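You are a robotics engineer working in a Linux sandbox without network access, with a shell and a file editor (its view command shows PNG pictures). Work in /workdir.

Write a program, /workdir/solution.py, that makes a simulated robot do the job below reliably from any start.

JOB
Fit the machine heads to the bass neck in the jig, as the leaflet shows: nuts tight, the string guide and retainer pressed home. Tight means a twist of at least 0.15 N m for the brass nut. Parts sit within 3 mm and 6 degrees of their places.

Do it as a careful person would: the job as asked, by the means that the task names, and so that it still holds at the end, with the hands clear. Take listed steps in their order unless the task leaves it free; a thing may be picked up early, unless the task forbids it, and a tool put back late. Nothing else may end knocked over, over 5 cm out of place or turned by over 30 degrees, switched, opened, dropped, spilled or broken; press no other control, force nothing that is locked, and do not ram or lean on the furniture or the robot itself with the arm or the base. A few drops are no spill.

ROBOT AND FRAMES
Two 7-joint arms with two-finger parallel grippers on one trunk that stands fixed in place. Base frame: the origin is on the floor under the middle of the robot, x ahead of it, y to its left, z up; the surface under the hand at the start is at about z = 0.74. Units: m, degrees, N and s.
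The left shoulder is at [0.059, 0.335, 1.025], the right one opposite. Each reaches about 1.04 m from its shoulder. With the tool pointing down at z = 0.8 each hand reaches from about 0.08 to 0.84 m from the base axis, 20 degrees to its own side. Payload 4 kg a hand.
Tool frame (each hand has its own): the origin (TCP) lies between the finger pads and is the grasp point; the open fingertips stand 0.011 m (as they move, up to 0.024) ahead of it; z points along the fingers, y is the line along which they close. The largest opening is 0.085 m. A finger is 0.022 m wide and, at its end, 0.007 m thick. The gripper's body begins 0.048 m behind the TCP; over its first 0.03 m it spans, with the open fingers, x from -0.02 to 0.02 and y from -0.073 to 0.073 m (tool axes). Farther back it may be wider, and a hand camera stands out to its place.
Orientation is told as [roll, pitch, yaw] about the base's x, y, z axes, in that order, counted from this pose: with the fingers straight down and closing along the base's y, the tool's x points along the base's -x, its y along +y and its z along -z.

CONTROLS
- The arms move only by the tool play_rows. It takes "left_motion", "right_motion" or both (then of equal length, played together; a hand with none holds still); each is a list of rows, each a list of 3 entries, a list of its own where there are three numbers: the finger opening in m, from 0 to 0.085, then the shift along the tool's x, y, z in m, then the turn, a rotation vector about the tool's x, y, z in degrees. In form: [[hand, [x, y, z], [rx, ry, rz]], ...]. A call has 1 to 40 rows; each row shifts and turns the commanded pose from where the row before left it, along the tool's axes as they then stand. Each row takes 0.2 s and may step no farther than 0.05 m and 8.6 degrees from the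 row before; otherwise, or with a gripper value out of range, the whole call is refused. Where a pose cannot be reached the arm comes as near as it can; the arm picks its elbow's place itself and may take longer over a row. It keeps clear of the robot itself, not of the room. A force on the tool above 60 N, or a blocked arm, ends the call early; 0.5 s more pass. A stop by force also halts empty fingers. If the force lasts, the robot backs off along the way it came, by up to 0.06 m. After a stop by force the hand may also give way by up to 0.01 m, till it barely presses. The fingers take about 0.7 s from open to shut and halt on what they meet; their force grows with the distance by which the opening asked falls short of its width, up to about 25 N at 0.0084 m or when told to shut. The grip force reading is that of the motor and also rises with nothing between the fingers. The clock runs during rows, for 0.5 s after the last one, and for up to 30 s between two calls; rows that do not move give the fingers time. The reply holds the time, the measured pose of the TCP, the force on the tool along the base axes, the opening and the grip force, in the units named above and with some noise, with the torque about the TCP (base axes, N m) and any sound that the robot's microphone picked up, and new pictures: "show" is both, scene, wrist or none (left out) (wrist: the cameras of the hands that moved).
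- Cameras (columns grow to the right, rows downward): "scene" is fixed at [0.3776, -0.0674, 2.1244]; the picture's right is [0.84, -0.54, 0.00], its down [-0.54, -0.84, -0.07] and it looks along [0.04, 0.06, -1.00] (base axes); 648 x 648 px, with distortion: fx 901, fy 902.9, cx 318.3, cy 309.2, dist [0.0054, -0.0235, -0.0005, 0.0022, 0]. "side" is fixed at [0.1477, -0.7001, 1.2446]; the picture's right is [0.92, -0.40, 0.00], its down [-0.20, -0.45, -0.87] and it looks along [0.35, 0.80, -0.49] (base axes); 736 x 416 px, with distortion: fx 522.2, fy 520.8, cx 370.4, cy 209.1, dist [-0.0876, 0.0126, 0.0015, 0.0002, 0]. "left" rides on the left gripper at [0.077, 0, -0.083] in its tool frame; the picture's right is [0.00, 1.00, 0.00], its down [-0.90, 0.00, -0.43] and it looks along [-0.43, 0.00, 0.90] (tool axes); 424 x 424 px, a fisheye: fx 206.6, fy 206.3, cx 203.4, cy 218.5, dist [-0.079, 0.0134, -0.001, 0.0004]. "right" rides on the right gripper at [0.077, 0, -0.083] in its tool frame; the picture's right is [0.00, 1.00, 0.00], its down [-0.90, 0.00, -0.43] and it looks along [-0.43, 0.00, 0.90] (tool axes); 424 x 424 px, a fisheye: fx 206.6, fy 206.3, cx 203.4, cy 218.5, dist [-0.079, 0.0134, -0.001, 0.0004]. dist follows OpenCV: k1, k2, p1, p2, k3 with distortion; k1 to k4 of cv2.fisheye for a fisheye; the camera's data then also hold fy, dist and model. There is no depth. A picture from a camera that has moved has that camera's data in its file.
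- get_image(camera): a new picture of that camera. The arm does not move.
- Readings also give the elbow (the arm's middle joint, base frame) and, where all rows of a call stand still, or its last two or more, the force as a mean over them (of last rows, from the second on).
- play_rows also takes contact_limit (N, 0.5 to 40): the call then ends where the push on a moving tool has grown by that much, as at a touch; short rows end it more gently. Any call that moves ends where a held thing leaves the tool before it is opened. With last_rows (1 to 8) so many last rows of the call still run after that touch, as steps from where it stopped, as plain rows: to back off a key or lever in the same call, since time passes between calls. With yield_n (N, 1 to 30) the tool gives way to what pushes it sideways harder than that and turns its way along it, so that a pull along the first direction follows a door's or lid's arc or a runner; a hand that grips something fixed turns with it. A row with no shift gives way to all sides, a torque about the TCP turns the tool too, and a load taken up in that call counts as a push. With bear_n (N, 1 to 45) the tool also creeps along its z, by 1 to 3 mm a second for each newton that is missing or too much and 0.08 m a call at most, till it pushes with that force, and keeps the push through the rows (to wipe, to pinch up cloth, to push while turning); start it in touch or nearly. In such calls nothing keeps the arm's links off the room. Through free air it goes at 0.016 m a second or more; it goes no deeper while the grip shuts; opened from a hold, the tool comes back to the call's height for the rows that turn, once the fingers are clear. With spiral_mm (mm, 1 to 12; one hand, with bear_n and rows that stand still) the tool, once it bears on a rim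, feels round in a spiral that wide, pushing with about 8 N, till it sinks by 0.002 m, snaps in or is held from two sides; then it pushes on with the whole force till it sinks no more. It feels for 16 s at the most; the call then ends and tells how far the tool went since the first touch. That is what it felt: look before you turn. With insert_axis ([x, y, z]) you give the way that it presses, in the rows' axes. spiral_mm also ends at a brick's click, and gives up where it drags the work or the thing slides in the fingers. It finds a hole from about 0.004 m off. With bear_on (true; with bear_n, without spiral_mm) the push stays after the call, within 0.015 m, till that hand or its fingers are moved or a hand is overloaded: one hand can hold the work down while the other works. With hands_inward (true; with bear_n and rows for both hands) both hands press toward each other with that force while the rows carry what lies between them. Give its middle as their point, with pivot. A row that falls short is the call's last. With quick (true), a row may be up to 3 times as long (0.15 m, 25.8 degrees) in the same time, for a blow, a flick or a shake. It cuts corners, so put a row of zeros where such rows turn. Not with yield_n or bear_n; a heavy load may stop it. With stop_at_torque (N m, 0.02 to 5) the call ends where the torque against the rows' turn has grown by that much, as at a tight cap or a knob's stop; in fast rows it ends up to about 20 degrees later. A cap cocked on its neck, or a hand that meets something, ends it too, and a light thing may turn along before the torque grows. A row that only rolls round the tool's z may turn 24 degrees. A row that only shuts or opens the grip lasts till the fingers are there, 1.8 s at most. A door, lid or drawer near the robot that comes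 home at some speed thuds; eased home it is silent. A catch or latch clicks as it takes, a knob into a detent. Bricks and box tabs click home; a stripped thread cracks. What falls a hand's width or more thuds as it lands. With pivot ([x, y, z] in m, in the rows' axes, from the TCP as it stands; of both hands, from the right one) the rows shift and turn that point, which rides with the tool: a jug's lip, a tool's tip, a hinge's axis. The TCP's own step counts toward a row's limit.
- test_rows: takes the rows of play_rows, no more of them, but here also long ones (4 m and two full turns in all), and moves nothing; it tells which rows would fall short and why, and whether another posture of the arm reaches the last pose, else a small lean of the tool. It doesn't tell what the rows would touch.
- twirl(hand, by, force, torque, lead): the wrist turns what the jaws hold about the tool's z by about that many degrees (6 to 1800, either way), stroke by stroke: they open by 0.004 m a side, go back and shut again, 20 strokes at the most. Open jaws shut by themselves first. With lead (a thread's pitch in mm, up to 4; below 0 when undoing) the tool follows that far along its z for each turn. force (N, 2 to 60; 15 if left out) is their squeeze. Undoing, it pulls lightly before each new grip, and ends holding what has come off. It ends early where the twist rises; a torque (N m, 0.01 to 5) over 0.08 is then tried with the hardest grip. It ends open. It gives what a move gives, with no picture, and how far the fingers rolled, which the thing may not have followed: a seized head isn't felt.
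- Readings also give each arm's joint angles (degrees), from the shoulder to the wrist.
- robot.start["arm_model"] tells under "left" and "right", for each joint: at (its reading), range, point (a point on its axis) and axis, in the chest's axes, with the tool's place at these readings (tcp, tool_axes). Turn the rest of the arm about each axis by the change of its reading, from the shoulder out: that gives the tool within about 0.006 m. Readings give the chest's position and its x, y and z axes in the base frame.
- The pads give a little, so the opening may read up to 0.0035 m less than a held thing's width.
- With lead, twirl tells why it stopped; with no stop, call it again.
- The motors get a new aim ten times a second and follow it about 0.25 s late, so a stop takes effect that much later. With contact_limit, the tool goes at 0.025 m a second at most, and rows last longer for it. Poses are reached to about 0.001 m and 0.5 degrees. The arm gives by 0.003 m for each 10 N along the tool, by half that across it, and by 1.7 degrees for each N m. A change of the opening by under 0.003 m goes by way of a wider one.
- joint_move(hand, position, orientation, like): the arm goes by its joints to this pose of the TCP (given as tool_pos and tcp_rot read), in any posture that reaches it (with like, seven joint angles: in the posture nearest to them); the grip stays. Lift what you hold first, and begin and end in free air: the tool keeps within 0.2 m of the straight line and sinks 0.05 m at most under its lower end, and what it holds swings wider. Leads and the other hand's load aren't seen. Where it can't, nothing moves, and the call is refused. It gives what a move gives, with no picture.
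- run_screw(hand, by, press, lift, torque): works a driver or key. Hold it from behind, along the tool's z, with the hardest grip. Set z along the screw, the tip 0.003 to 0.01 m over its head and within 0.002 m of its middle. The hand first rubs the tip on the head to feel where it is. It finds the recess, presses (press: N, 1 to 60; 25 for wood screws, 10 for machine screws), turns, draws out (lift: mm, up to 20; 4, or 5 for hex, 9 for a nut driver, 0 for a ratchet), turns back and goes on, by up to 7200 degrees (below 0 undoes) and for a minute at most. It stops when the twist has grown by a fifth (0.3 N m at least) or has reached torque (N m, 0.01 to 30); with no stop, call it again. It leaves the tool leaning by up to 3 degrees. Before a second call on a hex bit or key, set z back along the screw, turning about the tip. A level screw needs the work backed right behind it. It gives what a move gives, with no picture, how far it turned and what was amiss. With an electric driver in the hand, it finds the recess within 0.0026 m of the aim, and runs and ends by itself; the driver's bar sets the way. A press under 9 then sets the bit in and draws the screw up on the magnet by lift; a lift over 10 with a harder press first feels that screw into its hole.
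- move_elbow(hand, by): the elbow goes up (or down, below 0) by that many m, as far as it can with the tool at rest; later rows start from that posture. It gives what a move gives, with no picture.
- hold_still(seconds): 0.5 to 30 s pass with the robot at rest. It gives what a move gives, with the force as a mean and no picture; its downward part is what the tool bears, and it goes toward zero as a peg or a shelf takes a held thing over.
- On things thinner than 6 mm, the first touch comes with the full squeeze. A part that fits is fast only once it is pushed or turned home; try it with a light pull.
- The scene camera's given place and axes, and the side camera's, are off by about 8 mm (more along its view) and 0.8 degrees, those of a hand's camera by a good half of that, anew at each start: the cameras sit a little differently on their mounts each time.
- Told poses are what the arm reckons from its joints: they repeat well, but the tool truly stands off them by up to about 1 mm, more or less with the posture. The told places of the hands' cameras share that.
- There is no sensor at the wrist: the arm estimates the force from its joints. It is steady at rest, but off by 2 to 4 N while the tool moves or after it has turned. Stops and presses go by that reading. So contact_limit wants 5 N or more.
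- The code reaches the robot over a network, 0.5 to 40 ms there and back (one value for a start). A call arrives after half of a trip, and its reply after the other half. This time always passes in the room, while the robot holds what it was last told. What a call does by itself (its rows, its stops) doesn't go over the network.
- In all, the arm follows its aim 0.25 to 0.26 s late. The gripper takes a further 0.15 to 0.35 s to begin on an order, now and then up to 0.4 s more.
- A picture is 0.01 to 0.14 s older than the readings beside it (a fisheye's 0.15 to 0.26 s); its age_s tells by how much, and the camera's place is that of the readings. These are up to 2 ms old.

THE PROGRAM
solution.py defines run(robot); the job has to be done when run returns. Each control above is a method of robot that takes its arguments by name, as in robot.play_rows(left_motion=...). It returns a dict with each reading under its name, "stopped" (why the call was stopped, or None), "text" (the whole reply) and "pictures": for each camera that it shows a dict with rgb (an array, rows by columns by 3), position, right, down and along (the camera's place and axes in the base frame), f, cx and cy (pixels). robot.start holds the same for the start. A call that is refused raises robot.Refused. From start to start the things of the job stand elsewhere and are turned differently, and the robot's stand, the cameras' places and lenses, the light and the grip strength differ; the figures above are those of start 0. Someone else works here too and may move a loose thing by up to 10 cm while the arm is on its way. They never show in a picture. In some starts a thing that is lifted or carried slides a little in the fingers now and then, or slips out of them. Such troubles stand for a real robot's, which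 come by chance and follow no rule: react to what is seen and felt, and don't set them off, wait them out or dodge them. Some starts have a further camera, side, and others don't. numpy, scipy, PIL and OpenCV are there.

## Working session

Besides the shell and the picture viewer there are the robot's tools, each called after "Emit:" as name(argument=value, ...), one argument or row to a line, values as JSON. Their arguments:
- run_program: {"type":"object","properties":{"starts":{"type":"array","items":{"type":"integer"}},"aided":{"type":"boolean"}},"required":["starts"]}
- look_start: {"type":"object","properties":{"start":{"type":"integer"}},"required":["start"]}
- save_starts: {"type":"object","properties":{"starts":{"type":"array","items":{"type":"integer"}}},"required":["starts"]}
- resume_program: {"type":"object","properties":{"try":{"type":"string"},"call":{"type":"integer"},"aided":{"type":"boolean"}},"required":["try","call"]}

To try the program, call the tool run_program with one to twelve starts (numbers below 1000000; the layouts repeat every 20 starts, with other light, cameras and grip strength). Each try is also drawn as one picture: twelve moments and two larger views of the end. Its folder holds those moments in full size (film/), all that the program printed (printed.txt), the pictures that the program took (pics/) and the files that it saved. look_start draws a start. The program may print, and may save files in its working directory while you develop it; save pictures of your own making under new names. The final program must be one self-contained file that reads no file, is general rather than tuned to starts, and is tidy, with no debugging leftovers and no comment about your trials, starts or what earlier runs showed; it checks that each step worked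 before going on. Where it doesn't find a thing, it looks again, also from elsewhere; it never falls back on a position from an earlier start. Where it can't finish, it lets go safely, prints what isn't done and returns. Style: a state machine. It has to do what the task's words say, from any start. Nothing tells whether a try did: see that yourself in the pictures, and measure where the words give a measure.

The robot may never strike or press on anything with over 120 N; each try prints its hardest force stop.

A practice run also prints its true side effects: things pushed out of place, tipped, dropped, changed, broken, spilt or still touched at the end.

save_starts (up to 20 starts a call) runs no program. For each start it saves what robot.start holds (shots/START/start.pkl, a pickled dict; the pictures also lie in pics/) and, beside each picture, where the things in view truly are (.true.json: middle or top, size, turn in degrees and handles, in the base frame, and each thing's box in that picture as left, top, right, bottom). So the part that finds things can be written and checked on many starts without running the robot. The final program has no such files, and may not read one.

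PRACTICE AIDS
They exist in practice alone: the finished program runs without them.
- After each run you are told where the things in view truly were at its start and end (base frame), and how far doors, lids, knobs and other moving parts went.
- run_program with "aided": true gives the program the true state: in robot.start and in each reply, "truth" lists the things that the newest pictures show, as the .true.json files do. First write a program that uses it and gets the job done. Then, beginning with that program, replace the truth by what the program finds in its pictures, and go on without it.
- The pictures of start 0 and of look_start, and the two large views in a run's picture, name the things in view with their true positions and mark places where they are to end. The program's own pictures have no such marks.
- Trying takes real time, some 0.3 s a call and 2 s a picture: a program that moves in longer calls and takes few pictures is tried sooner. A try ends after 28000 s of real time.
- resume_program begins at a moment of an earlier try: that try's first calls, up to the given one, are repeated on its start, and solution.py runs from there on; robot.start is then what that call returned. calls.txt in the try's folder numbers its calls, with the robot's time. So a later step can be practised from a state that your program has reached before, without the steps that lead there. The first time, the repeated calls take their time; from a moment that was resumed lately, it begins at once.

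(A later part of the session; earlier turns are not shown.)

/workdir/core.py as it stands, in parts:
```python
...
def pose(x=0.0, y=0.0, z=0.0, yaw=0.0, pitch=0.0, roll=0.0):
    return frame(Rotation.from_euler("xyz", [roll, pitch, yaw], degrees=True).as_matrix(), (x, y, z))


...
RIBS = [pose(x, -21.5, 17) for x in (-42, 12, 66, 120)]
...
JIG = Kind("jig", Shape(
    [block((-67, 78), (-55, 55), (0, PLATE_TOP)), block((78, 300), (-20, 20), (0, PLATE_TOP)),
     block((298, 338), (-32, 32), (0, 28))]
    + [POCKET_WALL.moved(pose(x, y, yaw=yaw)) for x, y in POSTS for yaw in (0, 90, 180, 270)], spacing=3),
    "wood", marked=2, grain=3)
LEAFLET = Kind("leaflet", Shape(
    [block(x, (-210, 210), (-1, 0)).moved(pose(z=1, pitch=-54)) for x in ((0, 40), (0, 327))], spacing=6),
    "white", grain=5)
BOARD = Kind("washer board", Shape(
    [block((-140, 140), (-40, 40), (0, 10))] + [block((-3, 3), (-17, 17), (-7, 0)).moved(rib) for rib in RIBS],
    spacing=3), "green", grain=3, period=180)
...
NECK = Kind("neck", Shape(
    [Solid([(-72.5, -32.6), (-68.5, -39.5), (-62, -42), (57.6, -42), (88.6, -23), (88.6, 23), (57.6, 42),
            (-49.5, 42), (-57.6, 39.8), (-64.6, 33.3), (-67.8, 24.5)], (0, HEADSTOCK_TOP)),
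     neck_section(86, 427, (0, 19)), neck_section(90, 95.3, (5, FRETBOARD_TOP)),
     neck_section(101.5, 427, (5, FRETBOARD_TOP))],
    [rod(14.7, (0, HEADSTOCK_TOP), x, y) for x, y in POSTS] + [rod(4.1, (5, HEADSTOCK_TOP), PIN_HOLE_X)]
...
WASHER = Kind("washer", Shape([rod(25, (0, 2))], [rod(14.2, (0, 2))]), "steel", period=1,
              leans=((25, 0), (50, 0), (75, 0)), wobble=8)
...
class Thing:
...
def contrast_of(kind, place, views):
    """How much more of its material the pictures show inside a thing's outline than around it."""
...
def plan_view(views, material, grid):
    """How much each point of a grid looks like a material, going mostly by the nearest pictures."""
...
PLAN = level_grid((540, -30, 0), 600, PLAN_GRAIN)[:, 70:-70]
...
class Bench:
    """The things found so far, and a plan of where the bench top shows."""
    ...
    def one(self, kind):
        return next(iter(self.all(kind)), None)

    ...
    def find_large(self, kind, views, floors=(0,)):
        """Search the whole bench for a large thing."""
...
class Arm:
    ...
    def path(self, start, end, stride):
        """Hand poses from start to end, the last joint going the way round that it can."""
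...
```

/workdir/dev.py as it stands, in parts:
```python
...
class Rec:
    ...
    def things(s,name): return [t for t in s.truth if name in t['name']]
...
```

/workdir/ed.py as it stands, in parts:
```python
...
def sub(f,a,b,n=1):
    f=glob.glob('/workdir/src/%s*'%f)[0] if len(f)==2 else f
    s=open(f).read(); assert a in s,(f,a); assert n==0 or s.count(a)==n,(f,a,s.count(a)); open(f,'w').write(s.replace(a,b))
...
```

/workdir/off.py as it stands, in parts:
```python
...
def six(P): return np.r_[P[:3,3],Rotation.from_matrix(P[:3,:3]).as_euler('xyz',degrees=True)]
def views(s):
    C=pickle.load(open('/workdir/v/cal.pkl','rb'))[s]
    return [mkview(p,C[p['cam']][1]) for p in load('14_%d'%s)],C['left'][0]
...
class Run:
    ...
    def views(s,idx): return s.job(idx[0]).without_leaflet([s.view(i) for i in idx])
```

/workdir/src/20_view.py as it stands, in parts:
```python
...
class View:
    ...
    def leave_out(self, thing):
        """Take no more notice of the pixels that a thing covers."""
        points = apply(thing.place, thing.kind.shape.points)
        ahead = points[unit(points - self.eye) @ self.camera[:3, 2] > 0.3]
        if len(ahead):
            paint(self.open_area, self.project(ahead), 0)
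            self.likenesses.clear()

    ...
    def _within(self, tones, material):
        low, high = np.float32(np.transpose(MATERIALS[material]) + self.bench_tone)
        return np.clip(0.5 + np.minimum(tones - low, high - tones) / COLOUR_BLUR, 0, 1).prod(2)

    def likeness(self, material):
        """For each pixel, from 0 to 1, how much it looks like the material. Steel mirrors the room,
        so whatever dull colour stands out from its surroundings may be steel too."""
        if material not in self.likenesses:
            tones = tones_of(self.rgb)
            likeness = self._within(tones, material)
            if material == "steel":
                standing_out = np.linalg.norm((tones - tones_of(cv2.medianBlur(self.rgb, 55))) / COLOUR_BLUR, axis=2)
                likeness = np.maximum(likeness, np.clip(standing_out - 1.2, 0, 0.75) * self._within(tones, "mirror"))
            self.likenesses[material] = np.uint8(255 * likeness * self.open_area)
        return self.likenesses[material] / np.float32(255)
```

```bash
cd /workdir && cat dev.py ex/d.py lg.sh cl.sh build.sh ed.py two.sh off.py sh.py t7.py
```

```text
"""Development harness: records every call and picture of a run, and replays them."""
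import cv2, pickle, time, os, sys, traceback, numpy as np
np.set_printoptions(precision=2,suppress=True,linewidth=220)
class Rec:
    def __init__(s,robot):
        s.r=robot; s.start=robot.start; s.Refused=robot.Refused; s.last=dict(robot.start); s.f=open('shots.pkl','wb'); s.l=open('log.txt','w',buffering=1); s.n=0; s.np=0
        s.g=open('replies.pkl','wb'); s.truth=robot.start.get('truth'); s.t0=time.time(); s.arms={}
        s.id=int(os.getcwd().split('start')[-1].split('_')[0])
    def log(s,*a): print(*a,file=s.l)
    def where(s):
        return '/'.join([f.name for f in traceback.extract_stack() if f.filename.endswith(('solution.py','core.py')) and f.name not in('run','call','_play','<lambda>','<module>','<listcomp>','<genexpr>','look_from','look_at','look','travel')][-3:])
    def __getattr__(s,name):
        fn=getattr(s.r,name)
        def call(**k):
            try: r=fn(**k)
            except s.Refused as e: s.log('REFUSED',name,e); raise
            s.n+=1; s.last.update(r)
            pickle.dump((name,{a:b for a,b in r.items() if a!='pictures'}),s.g); s.g.flush()
            if r.get('truth'): s.truth=r['truth']
            w=s.where()
            for c,p in r.get('pictures',{}).items():
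                p=dict(p); p['cam']=c; p['tag']=w; p['truth']=r.get('truth'); p['call']=s.n
                p['read']={a:b for a,b in s.last.items() if a.startswith(('left_','right_','clock'))}
                if c in s.arms: p['mount']=s.arms[c].mount.copy()
                p['rgb']=cv2.imencode('.png',p['rgb'],[cv2.IMWRITE_PNG_COMPRESSION,1])[1]; pickle.dump(p,s.f); s.f.flush(); s.log(f'  #{s.n} PIC {s.np} {c} {w}'); s.np+=1
            if name!='get_image':
                hs=[k['hand']] if 'hand' in k else [h for h in('left','right') if h+'_motion' in k] or [s.job.arm.name]
                ex=[l for l in r['text'].split('\n') if not l.startswith(('left_','right_','chest','clock')) and 'joints allow' not in l]
                ex=[l.replace("stopped: the force on the tool changed by as much as was asked; the commanded pose now lies on the row's line, as far along as the tool got",'TOUCH') for l in ex]
                o={a:(len(b) if a.endswith('_motion') else b) for a,b in k.items() if a!='hand'}
                for h in hs:
                    g=lambda n:np.array(s.last[f'{h}_{n}']); t=lambda a:str(a.tolist()).replace(' ','')
                    s.log(f"  #{s.n} {s.last['clock']:.0f}s {h[0]} {w} {name if name!='play_rows' else ''}{list(o.values())} p{t((g('tool_pos')*1000-[0,0,740]).round(1))} r{t(g('tcp_rot'))} w{g('grip_width')*1000:.1f}/{g('gripper_force'):.0f} F{t(g('contact_force').round().astype(int))} M{g('moment')[2]} q{t(g('joint angles').round().astype(int))} e{g('elbow')[2]*1000-740:.0f}",*ex)
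            return r
        return call
    def things(s,name): return [t for t in s.truth if name in t['name']]
class Replay:
    class Refused(Exception): pass
    def __init__(s,d,skip=0):
        s.g=open(d+'/replies.pkl','rb'); s.f=open(d+'/shots.pkl','rb'); s.start=pickle.load(open(d+'/start.pkl','rb'))
        for i in range(skip): r=s.next(None); r.pop('pictures'); s.start.update(r)
    def next(s,name):
        n,r=pickle.load(s.g); assert name in(None,n),(n,name); r['pictures']={}
        if n=='get_image': p=pickle.load(s.f); p['rgb']=cv2.imdecode(p['rgb'],1); r['pictures'][p['cam']]=p
        return r
    def __getattr__(s,name): return lambda **k:s.next(name)
def dump(job,R,state):
    T=job.bench.things; ix=lambda t:T.index(t) if t in T else None
    return dict(state=state,call=R.n,pic=R.np,things=[(t.kind.name,t.place) for t in T],plans=[cv2.imencode('.png',np.uint8(a))[1] for a in(job.bench.bare,job.bench.top,job.bench.clutter)],
      seats=[(ix(x.part),x.fastened,x.done,x.tries) for x in job.seats],seat=job.seats.index(job.seat) if job.seat else 0,part=ix(job.part),surveys=[k.name for k in job.surveys],clearing=job.clearing,
      arms=[(a.name,a.mount,a.calibrated,a.aim,a.asked_opening) for a in job.arms])
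def restore(job,S,G):
    K={k.name:k for k in G.values() if isinstance(k,G['Kind'])}; T=job.bench.things=[G['Thing'](K[n],p) for n,p in S['things']]; th=lambda i:None if i is None else T[i]
    b,job.bench.top,job.bench.clutter=[cv2.imdecode(a,0) for a in S['plans']]; job.bench.bare=b>0
    for x,(p,x.fastened,x.done,x.tries) in zip(job.seats,S['seats']): x.part=th(p)
    job.seat=job.seats[S['seat']]; job.part=th(S['part']); job.surveys=[K[n] for n in S['surveys']]; job.clearing=S['clearing']
    job.arms.sort(key=lambda a:a.name!=S['arms'][0][0])
    for a,(n,a.mount,a.calibrated,a.aim,a.asked_opening) in zip(job.arms,S['arms']): pass
def states(d):
    f=open(d+'/states.pkl','rb'); out=[]
    while True:
        try: out.append(pickle.load(f))
        except EOFError: return out
def watch(G,R):
    six=lambda P:'['+','.join('%.1f'%x for x in (*P[:3,3],G['yaw_of'](P),G['tilt_of'](P)))+']'
    def after(owner,name,tell):
        fn=owner[name] if isinstance(owner,dict) else getattr(owner,name)
        def w(*a,**k):
            r=fn(*a,**k); t=tell(r,*a,**k)
            if t: R.log(' >',name,t)
            return r
        owner.__setitem__(name,w) if isinstance(owner,dict) else setattr(owner,name,w)
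    def err(kind,P):
        T=[t for t in R.truth or() if t['name'].endswith(kind.name)]
        if not T: return ''
        c=G['apply'](P,(22,0,29.7) if kind is G['HEAD'] else (0,0,10) if kind is G['RETAINER'] else kind.shape.middle)+[0,0,740]
        t=min(T,key=lambda t:np.linalg.norm(c-np.array(t['centre'])*1000)); return ' err%s t%d'%((c-np.array(t['centre'])*1000).round(1).tolist(),t['tilt'])
    sg=lambda k,f:'%s %s %.2f=%.2f*%.2f%s'%(k.name,six(f.place),f.score,f.contrast,f.match,err(k,f.place))
    after(G,'refine',lambda r,k,p,*a:sys._getframe(2).f_code.co_name=='refit' and sg(k,r)+' d%s'%G['change_between'](p,r.place).round(1).tolist())
    after(G,'fit_mount',lambda r,v,p,m:'%s %s %.2f'%(six(r[0]),G['change_between'](m,r[1]),r[2]))
    after(G['Bench'],'locate',lambda r,b,k,*a:sys._getframe(2).f_code.co_name!='find_small' and sg(k,r))
    after(G['Bench'],'find_large',lambda r,b,k,*a:sg(k,r))
    after(G['Bench'],'find_small',lambda r,b,k,*a:k.name+' | '.join(sg(k,f)[len(k.name):] for f in r))
    after(G['Planner'],'best_move',lambda r,s,p,*a:'%s cost %.1f/%.1f w%.0f/%.0f %s -> %s'%(r.pick.arm.name,r.pick.cost,r.cost,r.pick.width,r.pick.opening,six(p.place@r.pick.grasp),six(r.target@r.pick.grasp)) if r else 'NONE')
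    after(G['Assembly'],'sight_in_seat',lambda r,j,*a:sg(j.seat.kind,r)+' off%s'%G['change_between'](j.place_of(j.seat),r.place).round(1).tolist())
    after(G['Assembly'],'final_turn',lambda r,*a:'TWIST %.3f'%r)
    sf=open('states.pkl','wb')
    for st in G['State']:
        n=st.name.lower()
        if n=='end': continue
        def w(job,fn=getattr(G['Assembly'],n),n=n):
            pickle.dump(dump(job,R,n),sf); sf.flush()
            if n!='choose': R.log('==',n,job.seat and '%s%d'%(job.seat.kind.name.split()[-1],job.seats.index(job.seat)),job.part and job.part.kind.name.split()[-1],'#%d pic%d %.0fs cpu%.0f'%(R.n,R.np,R.last['clock'],time.process_time()))
            try: return fn(job)
            except Exception as e: R.log('!!',n,repr(e)); raise
        setattr(G['Assembly'],n,w)
    G['print']=lambda *a:R.log('SAY',*a)
def go(robot,G,resume=None):
    R=Rec(robot)
    if resume: R.start={**pickle.load(open(resume[0]+'/start.pkl','rb')),**{k:v for k,v in robot.start.items() if k!='pictures'}}
    pickle.dump(dict(R.start),open('start.pkl','wb'))
    watch(G,R); job=R.job=G['Assembly'](R); R.arms={a.name:a for a in job.arms}
    if resume: restore(job,[S for S in states(resume[0]) if S['call']==resume[1] and S['state']=='choose'][0],G)
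    try: job.run()
    except Exception: R.log(traceback.format_exc()); print(traceback.format_exc()[-600:])
    print('done',sum(s.done for s in job.seats),'of 15; setbacks',sum(l.startswith('!!') for l in open('log.txt')))


def run(robot):
    import sys; sys.path.insert(0,'/workdir'); import dev
    dev.go(robot,globals())
#!/bin/bash
# lg.sh RUN_START from to : state-level lines
d=$(printf "runs/%03d_start%s" ${1%_*} ${1#*_})
grep -v '^  #' $d/log.txt | grep -v '^== plan' | sed 's/machine head/head/g; s/string //g; s/, /,/g; s/ > refine/ ~/; s/ > best_move/ mv/; s/ > sight_in_seat/ seat/; s/ > locate/ loc/; s/-0\.0/0/g; s/\.0\([],]\)/\1/g; s/ cpu[0-9]*//' | sed -n "${2:-1},${3:-\$}p" | cut -c1-${4:-210}
#!/bin/bash
# cl.sh RUN_START from to : call lines
d=$(printf "runs/%03d_start%s" ${1%_*} ${1#*_})
awk -v a=$2 -v b=$3 '/^  #/{n=substr($1,2)+0} n>=a&&n<=b&&/^  #/' $d/log.txt | sed 's/^  //; s/-0\.0\([],]\)/0\1/g; s/\.0\([],]\)/\1/g' | if [ -z "$4" ]; then sed 's/ M[-0-9.]* q\[[^]]*\] e[0-9]*//'; else cat; fi | cut -c1-220
#!/bin/bash
# build.sh [experiment.py] : core + optional dev tail
cd /workdir; cat src/*.py > core.py; cat core.py $1 > solution.py; python3 -c "import solution" 
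import glob
def sub(f,a,b,n=1):
    f=glob.glob('/workdir/src/%s*'%f)[0] if len(f)==2 else f
    s=open(f).read(); assert a in s,(f,a); assert n==0 or s.count(a)==n,(f,a,s.count(a)); open(f,'w').write(s.replace(a,b))
def between(f,a,b,new):
    f=glob.glob('/workdir/src/%s*'%f)[0] if len(f)==2 else f
    s=open(f).read(); i=s.index(a); j=s.index(b,i+1) if b else len(s); open(f,'w').write(s[:i]+new+s[j:])
(python3 $1 ${2:-104 105 107 110 111} > /tmp/a.txt 2>&1 &  python3 $1 ${3:-113 115 117 118 119} > /tmp/b.txt 2>&1; wait); cat /tmp/a.txt /tmp/b.txt
import os; os.environ['OPENBLAS_NUM_THREADS']='1'
from core import *
import pickle,time
from sh import load, rundir
from mont import mont
np.set_printoptions(precision=2,suppress=True,linewidth=220)
RUNS=[104,105,107,110,111,113,115,117,118,119]
def mkview(p,mount=None,offset=None):
    c=p['cam']
    r=p['read']; ro,pi,ya=r[c+'_tcp_rot']; H=pose(*(np.array(r[c+'_tool_pos'])*1000-BENCH_ORIGIN),ya,pi,ro); w=r[c+'_grip_width']*1000
    if mount is None: mount=p.get('mount',inverse(H)@told_camera_pose(p))
    H[:3,3]+=p.get('offset',0) if offset is None else offset
    v=View(p,H,mount,w)
    v.p=p; v.tag=p['tag']; v.cam=c; v.mount=mount; return v
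def bgr(im): return np.clip(im[...,::-1],0,255).astype(np.uint8).copy()
def label(im,t): cv2.putText(im,str(t),(2,12),0,0.42,(0,255,255),1); return im
def ortho(v,P,x,y,res,z,grid=20):
    X,Y=np.meshgrid(np.arange(x[0],x[1],res),np.arange(y[1],y[0],-res))
    im=bgr(sample(v.rgb,v.project(apply(P,np.stack([X,Y,0*X+z],-1))),cv2.INTER_CUBIC))
    for a in range(int(np.ceil(x[0]/grid))*grid,int(x[1]),grid):
        c=int((a-x[0])/res); cv2.putText(im,str(a),(c-8,10),0,0.3,(255,255,0))
        for b in range(int(np.ceil(y[0]/grid))*grid,int(y[1]),grid): cv2.circle(im,(c,int((y[1]-b)/res)),1,(255,255,0),-1)
    return im
def over(v,shape,P,size=240,half=None,at=None,gain=1.3,text='',img=None,draw=True):
    idx,ol,_=shape.edges_seen_from(apply(inverse(P),v.eye)); u=v.project(apply(P,shape.points[idx]))
    c=(u.min(0)+u.max(0))/2 if at is None else v.project(apply(P,at))
    h=half or (u.max(0)-u.min(0)).max()/2*1.25+6; k=size/(2*h)
    M=np.array([[-k,0,size/2+k*c[0]],[0,-k,size/2+k*c[1]]])
    im=bgr(cv2.warpAffine((v.rgb if img is None else img).astype(np.float32),M,(size,size),flags=cv2.INTER_CUBIC)*gain)
    if draw:
        for q,o in zip(u@M[:,:2].T+M[:,2],ol): cv2.circle(im,tuple(np.round(q).astype(int)),1 if k>7 else 0,(0,255,0) if o else (255,255,0),-1)
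    return label(im,text)
def tpose(t): return pose(*(np.array(t['centre'])*1000-BENCH_ORIGIN),t.get('yaw',0))
def six(P): return np.r_[P[:3,3],Rotation.from_matrix(P[:3,:3]).as_euler('xyz',degrees=True)]
def views(s):
    C=pickle.load(open('/workdir/v/cal.pkl','rb'))[s]
    return [mkview(p,C[p['cam']][1]) for p in load('14_%d'%s)],C['left'][0]
def truth_of(v,name): return [t for t in v.p['truth'] if name in t['name']]
class Run:
    """A recorded run: views, and the program's knowledge at any state."""
    def __init__(s,run):
        import dev
        s.d=rundir(run); s.P=load(run); s.S=dev.states(s.d)
    def view(s,i): return mkview(s.P[i])
    def job(s,pic):
        import dev,core
        j=Assembly(dev.Replay(s.d)); dev.restore(j,[S for S in s.S if S['pic']<=pic][-1],vars(core)); return j
    def views(s,idx): return s.job(idx[0]).without_leaflet([s.view(i) for i in idx])
import sys,pickle,cv2,glob,os
from mont import mont
def rundir(run):
    run=str(run)
    if '_' in run: a,b=run.split('_'); return f'/workdir/runs/{int(a):03d}_start{b}'
    return sorted(glob.glob(f'/workdir/runs/{int(run):03d}_*'))[0]
def load(run):
    f=open(rundir(run)+'/shots.pkl','rb'); out=[]
    while True:
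        try: o=pickle.load(f)
        except EOFError: return out
        if isinstance(o,dict) and 'rgb' in o and o['rgb'].ndim<3: o['rgb']=cv2.imdecode(o['rgb'],1)
        out+=o if isinstance(o,list) else [o]
if __name__=='__main__':
    S=load(sys.argv[1]); cols=int(sys.argv[2]); sc=float(sys.argv[3])
    idx=eval(sys.argv[4]) if len(sys.argv)>4 else range(len(S))
    ims=[]
    for i in idx:
        if i>=len(S): break
        im=S[i]['rgb'][:,:,::-1]
        if S[i]['model']=='fisheye': im=im[::-1,::-1]
        im=im.copy(); cv2.putText(im,f"{i} {S[i].get('tag','')}",(2,12),0,0.4,(0,255,255),1); ims.append(im)
    mont(ims,sys.argv[5] if len(sys.argv)>5 else '/workdir/v/a.png',cols,sc)
from t3 import *
for s in map(int,sys.argv[1:]):
    print(s,end=''); B,V=build(s,True); print('\n    close',end='')
    for tag in dict.fromkeys(v.tag for v in V if len(v.tag.split())==3):
        vs=[v for v in V if v.tag==tag]; K=[k for k in NAMES if tag.split()[0] in k.name][0]; xy=np.array(tag.split()[1:],float)
        t=min(truth_of(vs[-1],NAMES[K]),key=lambda t:np.linalg.norm(tpose(t)[:2,3]-xy)); th=min(B.all(K),key=lambda x:apart(x.place,tpose(t)))
        if apart(th.place,tpose(t))>40: th=Thing(K,at_height(tpose(t)@pose(yaw=-90)@pose(-22*(K is HEAD)),0)); B.things.append(th)
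        f=B.locate(K,vs,th.middle,14,th); e=cen(K,f.place)-tpose(t)[:3,3]; th.place=f.place
        print(' %s %.2f'%(tag[0],f.score)+('' if np.linalg.norm(e)<1.5 and abs(tilt_of(f.place)-t['tilt'])<4 else '(e%s t%.0f/%d)'%(e.round().astype(int),tilt_of(f.place),t['tilt'])),end='')
    print(); pickle.dump([(t.kind.name,t.place) for t in B.things],open('v/world%d.pkl'%(s%20),'wb'))
```

```bash
cd /workdir && ./build.sh ex/d.py && time sh two.sh t7.py | cut -c1-260
```

```text
104  mach 0.36 0.33 0.31 0.31 39s  wash 0.15(e511 t61/0) 5s  nut 0.60 0.50 0.42 0.28 5s  guid 0.46 5s  reta 0.32 0.16(e957 t63/0) 11s
    close r 0.44 n 0.64 n 0.46 n 0.52 w 0.68 n 0.58 h 0.35 h 0.31 h 0.30 h 0.26 g 0.55
105  mach 0.35 0.35 0.34 0.29 35s  wash 0.26(e497 t50/0) 0.23(e538 t47/0) 3s  nut 0.55 0.46 0.44 0.41 4s  guid 0.47 4s  reta 0.26 10s
    close r 0.38 n 0.59 n 0.67 n 0.52 w 0.68 n 0.63 h 0.32 h 0.34 h 0.29 h 0.31 g 0.61
107  mach 0.31 0.28 0.27 0.27 43s  wash 0.19(e538 t55/0) 0.16(e305 t26/0) 5s  nut 0.49(e3 t0/0) 0.38 0.34(e3 t57/34) 0.28 4s  guid 5s  reta 0.18 0.16(e780 t63/0) 10s
    close r 0.37 n 0.43 n 0.48 n 0.37(e[-2  0  1] t59/34) w 0.67 n 0.36(e[ 0  0 -2] t56/54) h 0.32 h 0.35 h 0.32 h 0.26Traceback (most recent call last):
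  File "/workdir/t7.py", line 6, in <module>
    t=min(truth_of(vs[-1],NAMES[K]),key=lambda t:np.linalg.norm(tpose(t)[:2,3]-xy)); th=min(B.all(K),key=lambda x:apart(x.place,tpose(t)))
                                                                                        ~~~^^^^^^^^^^^^^^^^^^^^^^^^^^^^^^^^^^^^^^^^^^^^^^^
ValueError: min() iterable argument is empty
113  mach 0.30 0.28 0.23 0.20 35s  wash 0.33 0.22(e497 t50/0) 0.20(e538 t48/0) 4s  nut 0.58(e3 t0/0) 0.54 0.41 0.19 4s  guid 0.30 5s  reta 0.23 10s
    close r 0.36 n 0.51 n 0.51 w 0.27(e[  4  -4 -12] t24/0) n 0.56 n 0.62 h 0.35 h 0.29 h 0.26 h 0.29 g 0.59
115  mach 0.38 0.37 0.31 0.29 42s  wash 0.22(e557 t50/0) 0.17(e516 t55/0) 0.15(e283 t60/0) 0.14(e371 t72/0) 4s  nut 0.59 0.51 0.44 0.43 4s  guid 5s  reta 0.35 0.17(e847 t63/0) 10s
    close r 0.40 n 0.61 n 0.57 w 0.68 n 0.59 n 0.58 h 0.36 h 0.36 h 0.31 h 0.30Traceback (most recent call last):
  File "/workdir/t7.py", line 6, in <module>
    t=min(truth_of(vs[-1],NAMES[K]),key=lambda t:np.linalg.norm(tpose(t)[:2,3]-xy)); th=min(B.all(K),key=lambda x:apart(x.place,tpose(t)))
                                                                                        ~~~^^^^^^^^^^^^^^^^^^^^^^^^^^^^^^^^^^^^^^^^^^^^^^^
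ValueError: min() iterable argument is empty
real	4m0.550s
user	6m27.934s
sys	0m6.431s
```

```bash
cd /workdir && ./lg.sh 15_101 | grep -n "washer" | head -3; ./lg.sh 15_101 | sed -n '58,125p' | cut -c1-170
```

```text
10: > find_large washer board [624.1,-301.9,0,93,0] 0.32=0.76*0.42
13: > find_small washer [644.6,-287.3,17,0,0] 0.31=0.62*0.51 err[0.6,-0.3,0] t0 |  [647.4,-341.2,17,0.3,0] 0.30=0.62*0.48 err[-0.6,-0.2,0] t0 |  [641.7,-233.4,17,-1,0] 0.29=0.60*0.49 err[0.7,-0.4,0] t0 |  [638.9,-
59: loc washer [643.6,-286.9,17,-0.8,0] 0.30=0.62*0.48 err[-0.4,0.1,0] t0
 ~ leaflet [696.4,-126.9,-0.4,-0.2,0] 0.15=0.35*0.42 d[-0.3,6.6,0,0,0,-0.4]
 loc washer [643.6,-286.9,17,-0.8,0] 0.30=0.62*0.48 err[-0.4,0.1,0] t0
 loc washer [649.2,-341.5,17,-0.1,0] 0.33=0.63*0.53 err[1.2,-0.5,0] t0
 loc washer [640.9,-232.8,17,158.4,0] 0.28=0.57*0.50 err[-0.1,0.2,0] t0
 loc washer [638.2,-179.1,17,159.5,0] 0.27=0.56*0.47 err[1.2,-0.1,0] t0
 loc nut [538,-444.1,0,23.1,0] 0.28=0.56*0.50 err[-1,-0.1,0] t0
 loc nut [708.8,-446.4,0,6.2,0] 0.26=0.57*0.45 err[-0.2,-1.4,0] t0
 loc nut [452,-209.8,0,44,0] 0.29=0.59*0.48 err[0,0.2,0] t0
 loc nut [477.2,-285.7,0,29.5,0] 0.24=0.57*0.43 err[-0.8,-0.7,0] t0
 loc guide [547.3,272,0,97.3,0] 0.60=0.74*0.80 err[0.3,-1,0.2] t0
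 loc retainer [589.8,-125.1,0,-0.3,0] 0.31=0.62*0.50 err[1.8,0.9,0] t0
 > find_large neck [388.7,-61.3,38.7,-91.1,3.1] 0.14=0.55*0.31 err[8.7,0.7,20.7] t0
== survey neck4 None #210 pic65 351s
 ~ leaflet [695.5,-130.2,-0.4,0.2,0] 0.13=0.32*0.42 d[-0.8,-3.2,0,0,0,0.4]
 loc washer [645.1,-287.7,17,12.8,0] 0.31=0.62*0.50 err[1.1,-0.7,0] t0
 loc washer [647.9,-341.6,17,-0.1,0] 0.34=0.63*0.54 err[-0.1,-0.6,0] t0
 loc washer [642.3,-234,17,0.4,0] 0.30=0.61*0.49 err[1.3,-1,0] t0
 loc washer [637.1,-179.8,17,158.5,0] 0.38=0.61*0.62 err[0.1,-0.8,0] t0
 loc nut [539.5,-444.4,0,24.7,0] 0.32=0.60*0.54 err[0.5,-0.4,0] t0
 loc nut [710.4,-446.5,0,0,0] 0.29=0.59*0.50 err[1.4,-1.5,0] t0
 loc nut [451.4,-210.6,0,43.3,0] 0.29=0.60*0.48 err[-0.6,-0.6,0] t0
 loc nut [478.7,-284.9,0,30.2,0] 0.29=0.62*0.47 err[0.7,0.1,0] t0
 loc guide [547,274.2,0.8,97.4,14.1] 0.51=0.73*0.83 err[0.2,0,0.7] t0
 loc retainer [587.2,-127.1,0,0.3,0] 0.34=0.64*0.54 err[-0.8,-1.1,0] t0
 > find_large neck [381.6,-60.6,22,-92.1,0] 0.33=0.67*0.50 err[-1,1.2,0.5] t0
== locate neck4 nut #241 pic80 402s
 loc nut [538.2,-443.4,0,24.6,0] 0.35=0.61*0.57 err[-0.8,0.6,0] t0
 mv right cost 0.8/1.1 w21/34 [538.2,-443.4,25.4,-65.4,0] -> [405,69,25.4,-30,0]
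== pick neck4 nut #246 pic82 425s
 ~ nut [537.8,-444.2,0,24.5,0] 0.54=0.67*0.80 err[-1.2,-0.2,0] t0 d[-0.4,-0.8,0,0,0,-0.1]
== set_aside neck4 nut #259 pic83 441s
== search neck4 nut #263 pic83 455s
 > find_small nut [405.5,68,0,-0.7,0] 0.35=0.67*0.52 err[0.5,-1,0] t0
== locate neck4 neck #271 pic87 465s
 loc neck [382.9,-59.3,22,-93.1,0] 0.37=0.72*0.52 err[-2.6,2.7,0.5] t0
 mv right cost 0.1/0.1 w48/72 [372.8,-247.1,47.2,-93.1,0] -> [534.6,-205.8,56.7,-90.1,0]
== pick neck4 neck #275 pic89 471s
 ~ neck [384.7,-60.7,22,-92.9,0] 0.00=0.00*0.74 err[-0.4,1.2,0.5] t0 d[1.9,-1.4,0,0,0,0.1]
== fit neck4 neck #282 pic90 484s
 ~ neck [532.1,-18.5,79.9,-89.5,0.5] 0.62=0.79*0.79 err[-0.4,1.3,-0.4] t0 d[-3.7,-0.4,0.2,0.1,0.6,0.9]
 ~ jig [534.8,-17.9,0,-90.1,0] 0.21=0.28*0.75 d[-0.2,-0.1,0,0,0,0]
== check neck4 neck #295 pic92 514s
 seat neck [536.7,-16.9,28,-91.3,0] 0.37=0.73*0.50 err[-3.2,0.9,0.5] t0 off[1.9,1,0,0,0,-1.2]
== locate washer5 washer #299 pic94 519s
 loc washer [637.3,-178.8,17,158.5,0] 0.41=0.74*0.55 err[0.3,0.2,0] t0
 mv right cost 0.2/0.2 w25/36 [637.3,-178.8,39.3,-171.5,0] -> [560,-49.4,71.3,-151.3,0]
== pick washer5 washer #303 pic96 524s
 ~ washer [637.1,-178.9,17,158.5,0] 0.80=0.85*0.93 err[0.1,0.1,0] t0 d[-0.1,-0.2,0,0,0,0]
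== fit washer5 washer #313 pic97 539s
 ~ washer [559.6,-49,79.7,178.7,0.2] 0.34=0.59*0.57 err[0.6,0,-0.3] t1 d[-0.1,0.2,-0.5,0.1,0,0]
 ~ neck [536.7,-16.5,28,-91.2,0] 0.21=0.44*0.49 err[-3.1,1.3,0.5] t0 d[0,0.4,0,0,0,0]
== check washer5 washer #322 pic98 554s
 seat washer [560.7,-48.2,43,-91.5,0] 0.18=0.38*0.48 err[0.7,0.8,0] t0 off[0.7,0.7,0,0,0,-0.3]
SAY check: the washer is not in its seat
== search washer5 washer #326 pic100 558s
 > find_small washer
== survey washer5 washer #334 pic104 568s
 ~ leaflet [694.9,-133.6,-0.4,0.1,0] 0.12=0.30*0.39 d[-0.6,-3.4,0,0,0,-0.1]
 loc washer [644.4,-287.4,17,-130.6,0] 0.31=0.63*0.50 err[0.4,-0.4,0] t0
 loc washer [647.1,-341.3,17,-160,0] 0.34=0.65*0.52 err[-0.9,-0.3,0] t0
 loc washer [641.5,-233.3,17,-0.3,0] 0.26=0.54*0.48 err[0.5,-0.3,0] t0
 loc nut [709.1,-446.1,0,-0.5,0] 0.28=0.57*0.50 err[0.1,-1.1,0] t0
 loc nut [452.6,-210,0,45,0] 0.31=0.59*0.53 err[0.6,0,0] t0
 loc nut [478.3,-286.1,0,30.4,0] 0.30=0.63*0.47 err[0.3,-1.1,0] t0
 loc guide [547.5,272.4,0,97.5,0] 0.53=0.73*0.72 err[0.5,-0.6,0.2] t0
 loc retainer [587.2,-126.7,0,0.1,0] 0.22=0.59*0.37 err[-0.8,-0.7,0] t0
 loc nut [404.9,68.4,0,-60.8,0] 0.39=0.61*0.63 err[-0.1,-0.6,0] t0
 > find_small washer [531.1,351.9,9.4,87.2,56.1] 0.31=0.66*0.46 err[-28.9,401.7,-34.1] t0
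```

```bash
cd /workdir && cat t3.py t8.py; git status 2>/dev/null | head -3; ls runs | tail -15; du -sh runs; df -h . | tail -1
```

```text
from off import *
import sys
NAMES={HEAD:'machine',WASHER:'washer',NUT:'nut',GUIDE:'guide',RETAINER:'retainer'}
def cen(K,P): return apply(P,(22,0,29.7) if K is HEAD else (0,0,10) if K is RETAINER else K.shape.middle)
def build(s,verbose=False):
    V,J=views(s); vs=[v for v in V if v.tag in('survey','calib','over')]; B=Bench(); B.things.append(Thing(JIG,J))
    B.things.append(Thing(LEAFLET,B.find_large(LEAFLET,V[:3]).place)); [v.leave_out(B.one(LEAFLET)) for v in vs]
    for K,fl in((BOARD,(0,)),(NECK,(0,22))): B.things.append(Thing(K,B.find_large(K,vs,fl).place))
    b=B.one(BOARD); b.place=max((b.place,b.place@pose(yaw=180)),key=lambda p:sum(contrast_of(WASHER,p@r,vs) for r in RIBS))
    B.things.append(Thing(CRADLE,pose(*B.one(NECK).place[:2,3],0,yaw_of(B.one(NECK).place))))
    [v.leave_out(B.one(LEAFLET)) for v in vs]; B.chart(vs); T={tuple(t['centre']):t for v in vs for t in v.p['truth']}
    for K,n in((HEAD,4),(WASHER,4),(NUT,4),(GUIDE,1),(RETAINER,1)):
        t0=time.time(); F=B.find_small(K,vs,n+verbose); o=[]
        for f in F:
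            t=min([t for t in T.values() if NAMES[K] in t['name']],key=lambda t:np.linalg.norm(tpose(t)[:3,3]-cen(K,f.place))); e=np.linalg.norm(tpose(t)[:3,3]-cen(K,f.place))
            o.append('%.2f'%f.score+('' if e<2 and abs(tilt_of(f.place)-t['tilt'])<5 else '(e%.0f t%.0f/%d)'%(e,tilt_of(f.place),t['tilt'])))
        if verbose: print(' ',NAMES[K][:4],*o,'%.0fs'%(time.time()-t0),end='')
        B.things+=[Thing(K,f.place) for f in F[:n]]
    B.chart(vs); return B,V
if __name__=='__main__':
    for s in map(int,sys.argv[1:]): print(s,end=''); build(s,True); print()
from off import *
ims=[];lk=[]
A=Run('15_100');B=Run('15_101');V0,_=views(110);V1,_=views(111)
for v,p in((A.view(102),(600,-82,20)),(A.view(104),(600,-82,20)),(B.view(98),(545,-30,45)),(B.view(99),(545,-30,45)),([v for v in V0 if v.tag=='head 541 155'][0],(541,155,10)),(nearest_views([v for v in V1 if v.tag=='survey'],np.array([578,191,20.]),1)[0],(560,191,10))):
    ims.append(over(v,WASHER.shape,pose(*p),220,65,(0,0,0),1,draw=False)); lk.append(over(v,WASHER.shape,pose(*p),220,65,(0,0,0),1,img=np.dstack([v.likeness('steel')*255]*3),draw=False))
mont(ims+lk,'v/a.png',6,1)
010_start20
011_start20
012_start20
014_start104
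014_start105
014_start107
014_start110
014_start111
014_start113
014_start115
014_start117
014_start118
014_start119
015_start100
015_start101
924M	runs
/dev/vda        252G  2.5G   79G   4% /
```

```bash
cd /workdir && cat > /tmp/q.py <<'EOF'
import sys; sys.path.insert(0,'/workdir')
from t3 import *
s=104
V,J=views(s); vs=[v for v in V if v.tag in('survey','calib','over')]; B=Bench(); B.things.append(Thing(JIG,J))
f=B.find_large(LEAFLET,V[:3]); print(six(f.place),f.score)
B.things.append(Thing(LEAFLET,f.place)); [v.leave_out(B.one(LEAFLET)) for v in vs]
for K,fl in((BOARD,(0,)),(NECK,(0,22))):
    f=B.find_large(K,vs,fl); print(K.name,six(f.place),f.score); B.things.append(Thing(K,f.place))
T={tuple(t['centre']):t for v in vs for t in v.p['truth']}
for t in T.values(): print(t['name'],np.round(np.array(t['centre'])*1000),t.get('yaw'))
b=B.one(BOARD); print([sum(contrast_of(WASHER,p@r,vs) for r in RIBS) for p in (b.place,b.place@pose(yaw=180))])
plan=plan_view(vs,'steel',PLAN+(0,0,10))
cv2.imwrite('v/a.png',cv2.resize(np.uint8(255*plan).T[::-1,::-1],None,fx=2.5,fy=2.5))
EOF
python3 /tmp/q.py
```

```text
[ 604.96 -106.63   -0.41   -0.     -0.     -0.35] 0.39351990655112934
washer board [ 531.27 -252.06   -0.01    0.     -0.     87.23] 0.4845193608192808
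neck [290.86  25.44  22.02  -0.     0.   -89.6 ] 0.34415175661362485
machine head [626. 258. 770.] -8.0
machine head [366. 298. 770.] 24.0
machine head [397. 210. 770.] 94.0
machine head [502. 153. 770.] -38.0
bass neck [ 292. -154.  774.] -90.0
washer [ 558. -134.  758.] -93.0
washer [ 555. -188.  758.] -93.0
washer [ 552. -241.  758.] -93.0
washer [ 549. -295.  758.] -93.0
brass nut [520. -80. 744.] 104.0
brass nut [227. -95. 744.] -142.0
brass nut [372.  38. 750.] 164.0
brass nut [ 464. -153.  751.] -136.0
white string guide [304. 132. 745.] 33.0
black string retainer [ 440. -397.  750.] 145.0
black power plug [412. 444. 746.] -90.0
green parts board [ 531. -252.  748.] -93.0
neck leaflet [ 699. -107.  873.] -90.0
cork neck cradle [ 292. -153.  751.] -90.0
red patch plug [410. 362. 747.] -90.0
[2.1501882672309875, -0.01219797988596838]
```

View /workdir/v/a.png

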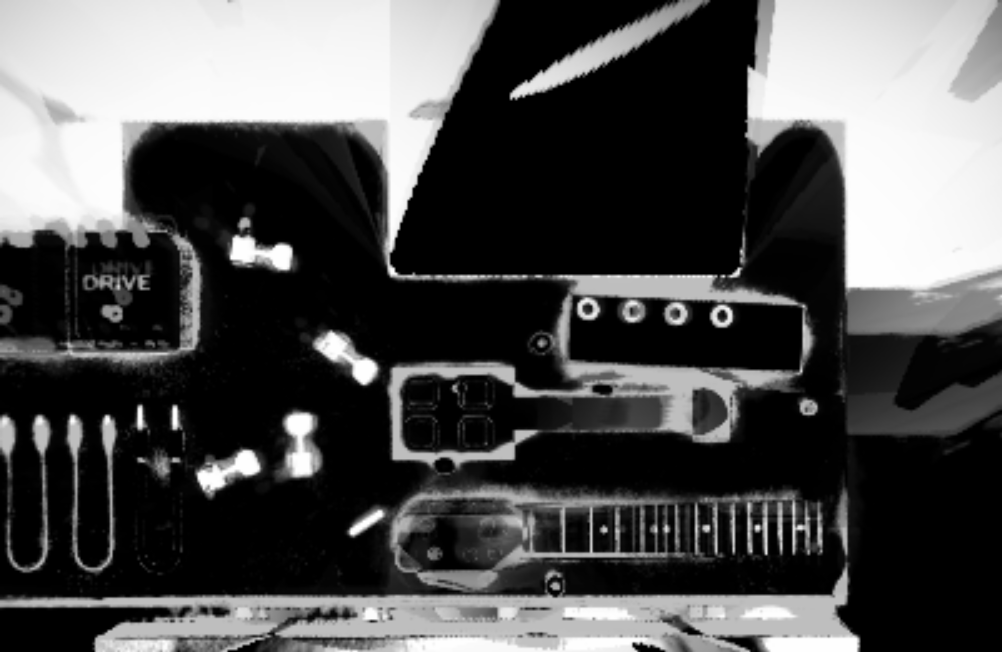

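```bash
cd /workdir && cat > /tmp/e.py <<'EOF'
from ed import *
sub('20','''                likeness = np.maximum(likeness, np.clip(standing_out - 1.2, 0, 0.75) * self._within(tones, "mirror"))
''','''                dull = self._within(tones, "mirror") - self._within(tones, "bench") - self._within(tones, "wood")
                likeness = np.maximum(likeness, np.clip(standing_out - 1.2, 0, 0.75) * dull)
''')
EOF
python3 - < /tmp/e.py && ./build.sh ex/d.py && python3 /tmp/q.py >/dev/null && cp v/a.png v/b.png && python3 t8.py
```

```text
(no output)
```

View /workdir/v/b.png

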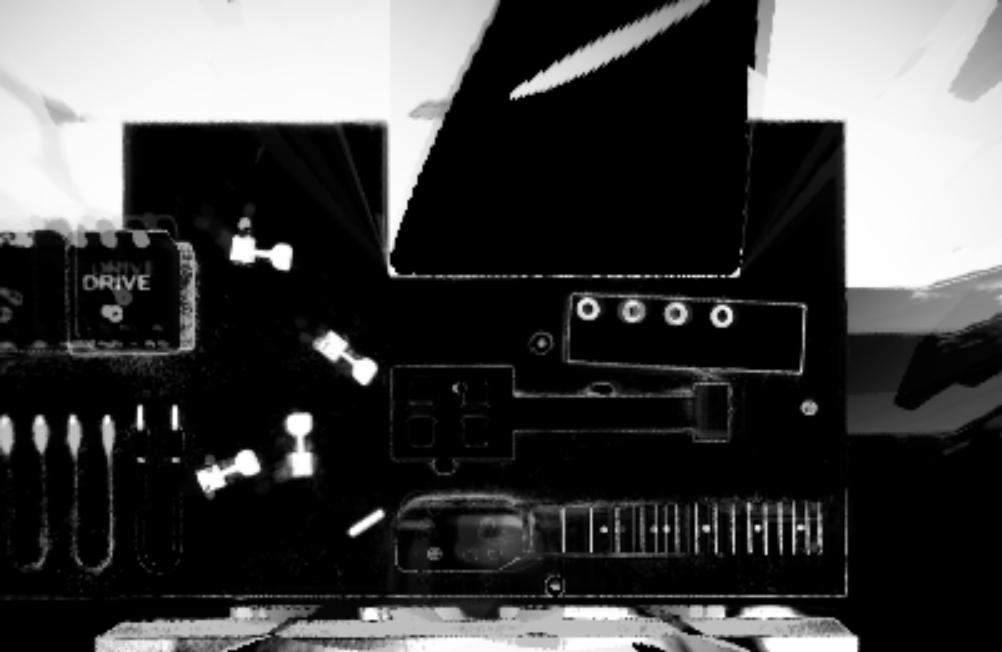

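View /workdir/v/a.png

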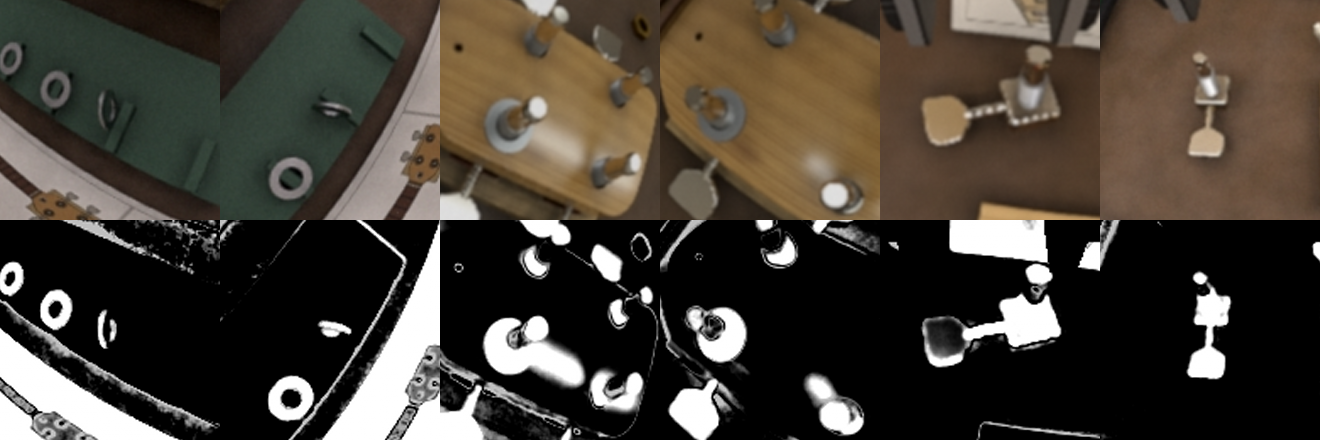

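```bash
cd /workdir && ./lg.sh 15_100 | awk '/locate washer5/{f=1} f' | head -48 | cut -c1-150
```

```text
== locate washer5 washer #328 pic93 568s
 loc washer [605.9,-19.6,17,-54.2,0] 0.62=0.67*0.93 err[-0.1,0.4,0] t0
 mv right cost 0.1/0.5 w25/36 [605.9,-19.6,39.3,-159.2,0] -> [509.9,100.7,71.3,-135.3,0]
== pick washer5 washer #332 pic95 573s
 ~ washer [606.2,-19.9,17,-54.2,0] 0.77=0.85*0.91 err[0.2,0.1,0] t0 d[0.3,-0.2,0,0,0,0]
== fit washer5 washer #339 pic96 585s
 ~ washer [509.4,100.3,82,-30.4,0.8] 0.60=0.65*0.92 err[1.4,0.3,1] t0 d[-0.1,-0.2,1.2,-0.7,0.6,0]
 ~ neck [486,132.8,28,-90.3,0] 0.40=0.57*0.70 err[-1,1.6,0.5] t0 d[-0.1,0,0,0,0,0]
== check washer5 washer #351 pic97 602s
 seat washer [509.7,100.2,43,-89.3,0] 0.41=0.49*0.84 err[0.7,0.2,0] t0 off[-0.1,-0.5,0,0,0,1]
== locate washer6 washer #355 pic99 607s
 loc washer [606.1,-73.6,17,-39.1,0] 0.77=0.81*0.95 err[0.1,0.4,0] t0
 mv right cost 0.1/0.8 w25/36 [606.1,-73.6,39.3,-159.1,0] -> [510.1,164.7,71.3,-150.3,0]
== pick washer6 washer #359 pic101 612s
 ~ washer [606,-73.7,17,-39.1,0] 0.79=0.86*0.92 err[0,0.3,0] t0 d[-0.1,-0.1,0,0,0,0]
!! pick Setback('the washer is not in the fingers')
SAY pick: the washer is not in the fingers
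== recover washer6 washer #367 pic102 623s
== search washer6 washer #369 pic102 626s
 > find_small washer [471.7,222.8,9.1,-158.9,49.8] 0.19=0.33*0.60 err[-38,122.5,-34.3] t0
== survey washer6 washer #377 pic106 636s
 ~ leaflet [646,17.6,-0.4,0.5,0] 0.21=0.36*0.60 d[0.5,-2.4,0,0,0,-0.1]
 loc washer [605.8,-182,17,115.3,0] 0.77=0.81*0.95 err[-0.2,0,0] t0
 loc washer [606,-128,17,-1.3,0] 0.55=0.78*0.70 err[0,0,0] t0
 loc nut [277.9,15.1,0,-105.5,0] 0.49=0.61*0.80 err[0.9,0.1,0] t0
 loc guide [584.8,43,0,131.2,0] 0.52=0.64*0.81 err[0.8,0,0.2] t0
 loc retainer [426.4,-66.7,0,1.2,0] 0.44=0.60*0.73 err[0.4,0.3,0] t0
 loc nut [381.1,236.7,0,121,0] 0.60=0.73*0.82 err[0.1,0.7,0] t0
 loc nut [586.1,243.8,0,60.2,0] 0.57=0.71*0.80 err[0.1,0.8,0] t0
 loc nut [687,-252.6,0,120,0] 0.48=0.57*0.84 err[0,-0.6,0] t0
 > find_small washer [480.3,460,11.8,88.7,69.5] 0.29=0.66*0.44 err[-28.7,361,-31.9] t0
== locate washer6 washer #408 pic121 679s
 loc washer [480.3,461.1,11.9,86.9,82.1] 0.39=0.70*0.55 err[-28.7,362.1,-32] t0
 mv left cost 0.5/4.2 w25/36 [480.4,464.8,33.1,87,7.1] -> [329.8,150.7,28,30,30]
== pick washer6 washer #412 pic123 688s
 ~ washer [480.3,461,11.9,87,82.1] 0.16=0.37*0.44 err[-28.6,362,-32] t0 d[0.1,-0.1,0,0,0,0.1]
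!! pick Setback('the fingers met something beside the washer')
SAY pick: the fingers met something beside the washer
== recover washer6 washer #419 pic124 698s
== locate washer6 washer #421 pic124 702s
 loc washer [479.8,462.2,11.9,86.7,81.3] 0.41=0.62*0.66 err[-29.1,363.2,-31.9] t0
 mv left cost 2.5/4.1 w25/36 [480.5,475.8,29.2,86.8,36.3] -> [339,156,30.8,30,0]
== pick washer6 washer #425 pic126 706s
 ~ washer [479.9,461.9,11.9,87.2,81.3] 0.33=0.72*0.46 err[-29.1,362.9,-31.9] t0 d[0.1,-0.3,0,0,0,0.5]
!! pick Setback('the fingers met something beside the washer')
SAY pick: the fingers met something beside the washer
== recover washer6 washer #432 pic127 717s
== locate washer6 washer #434 pic127 720s
```

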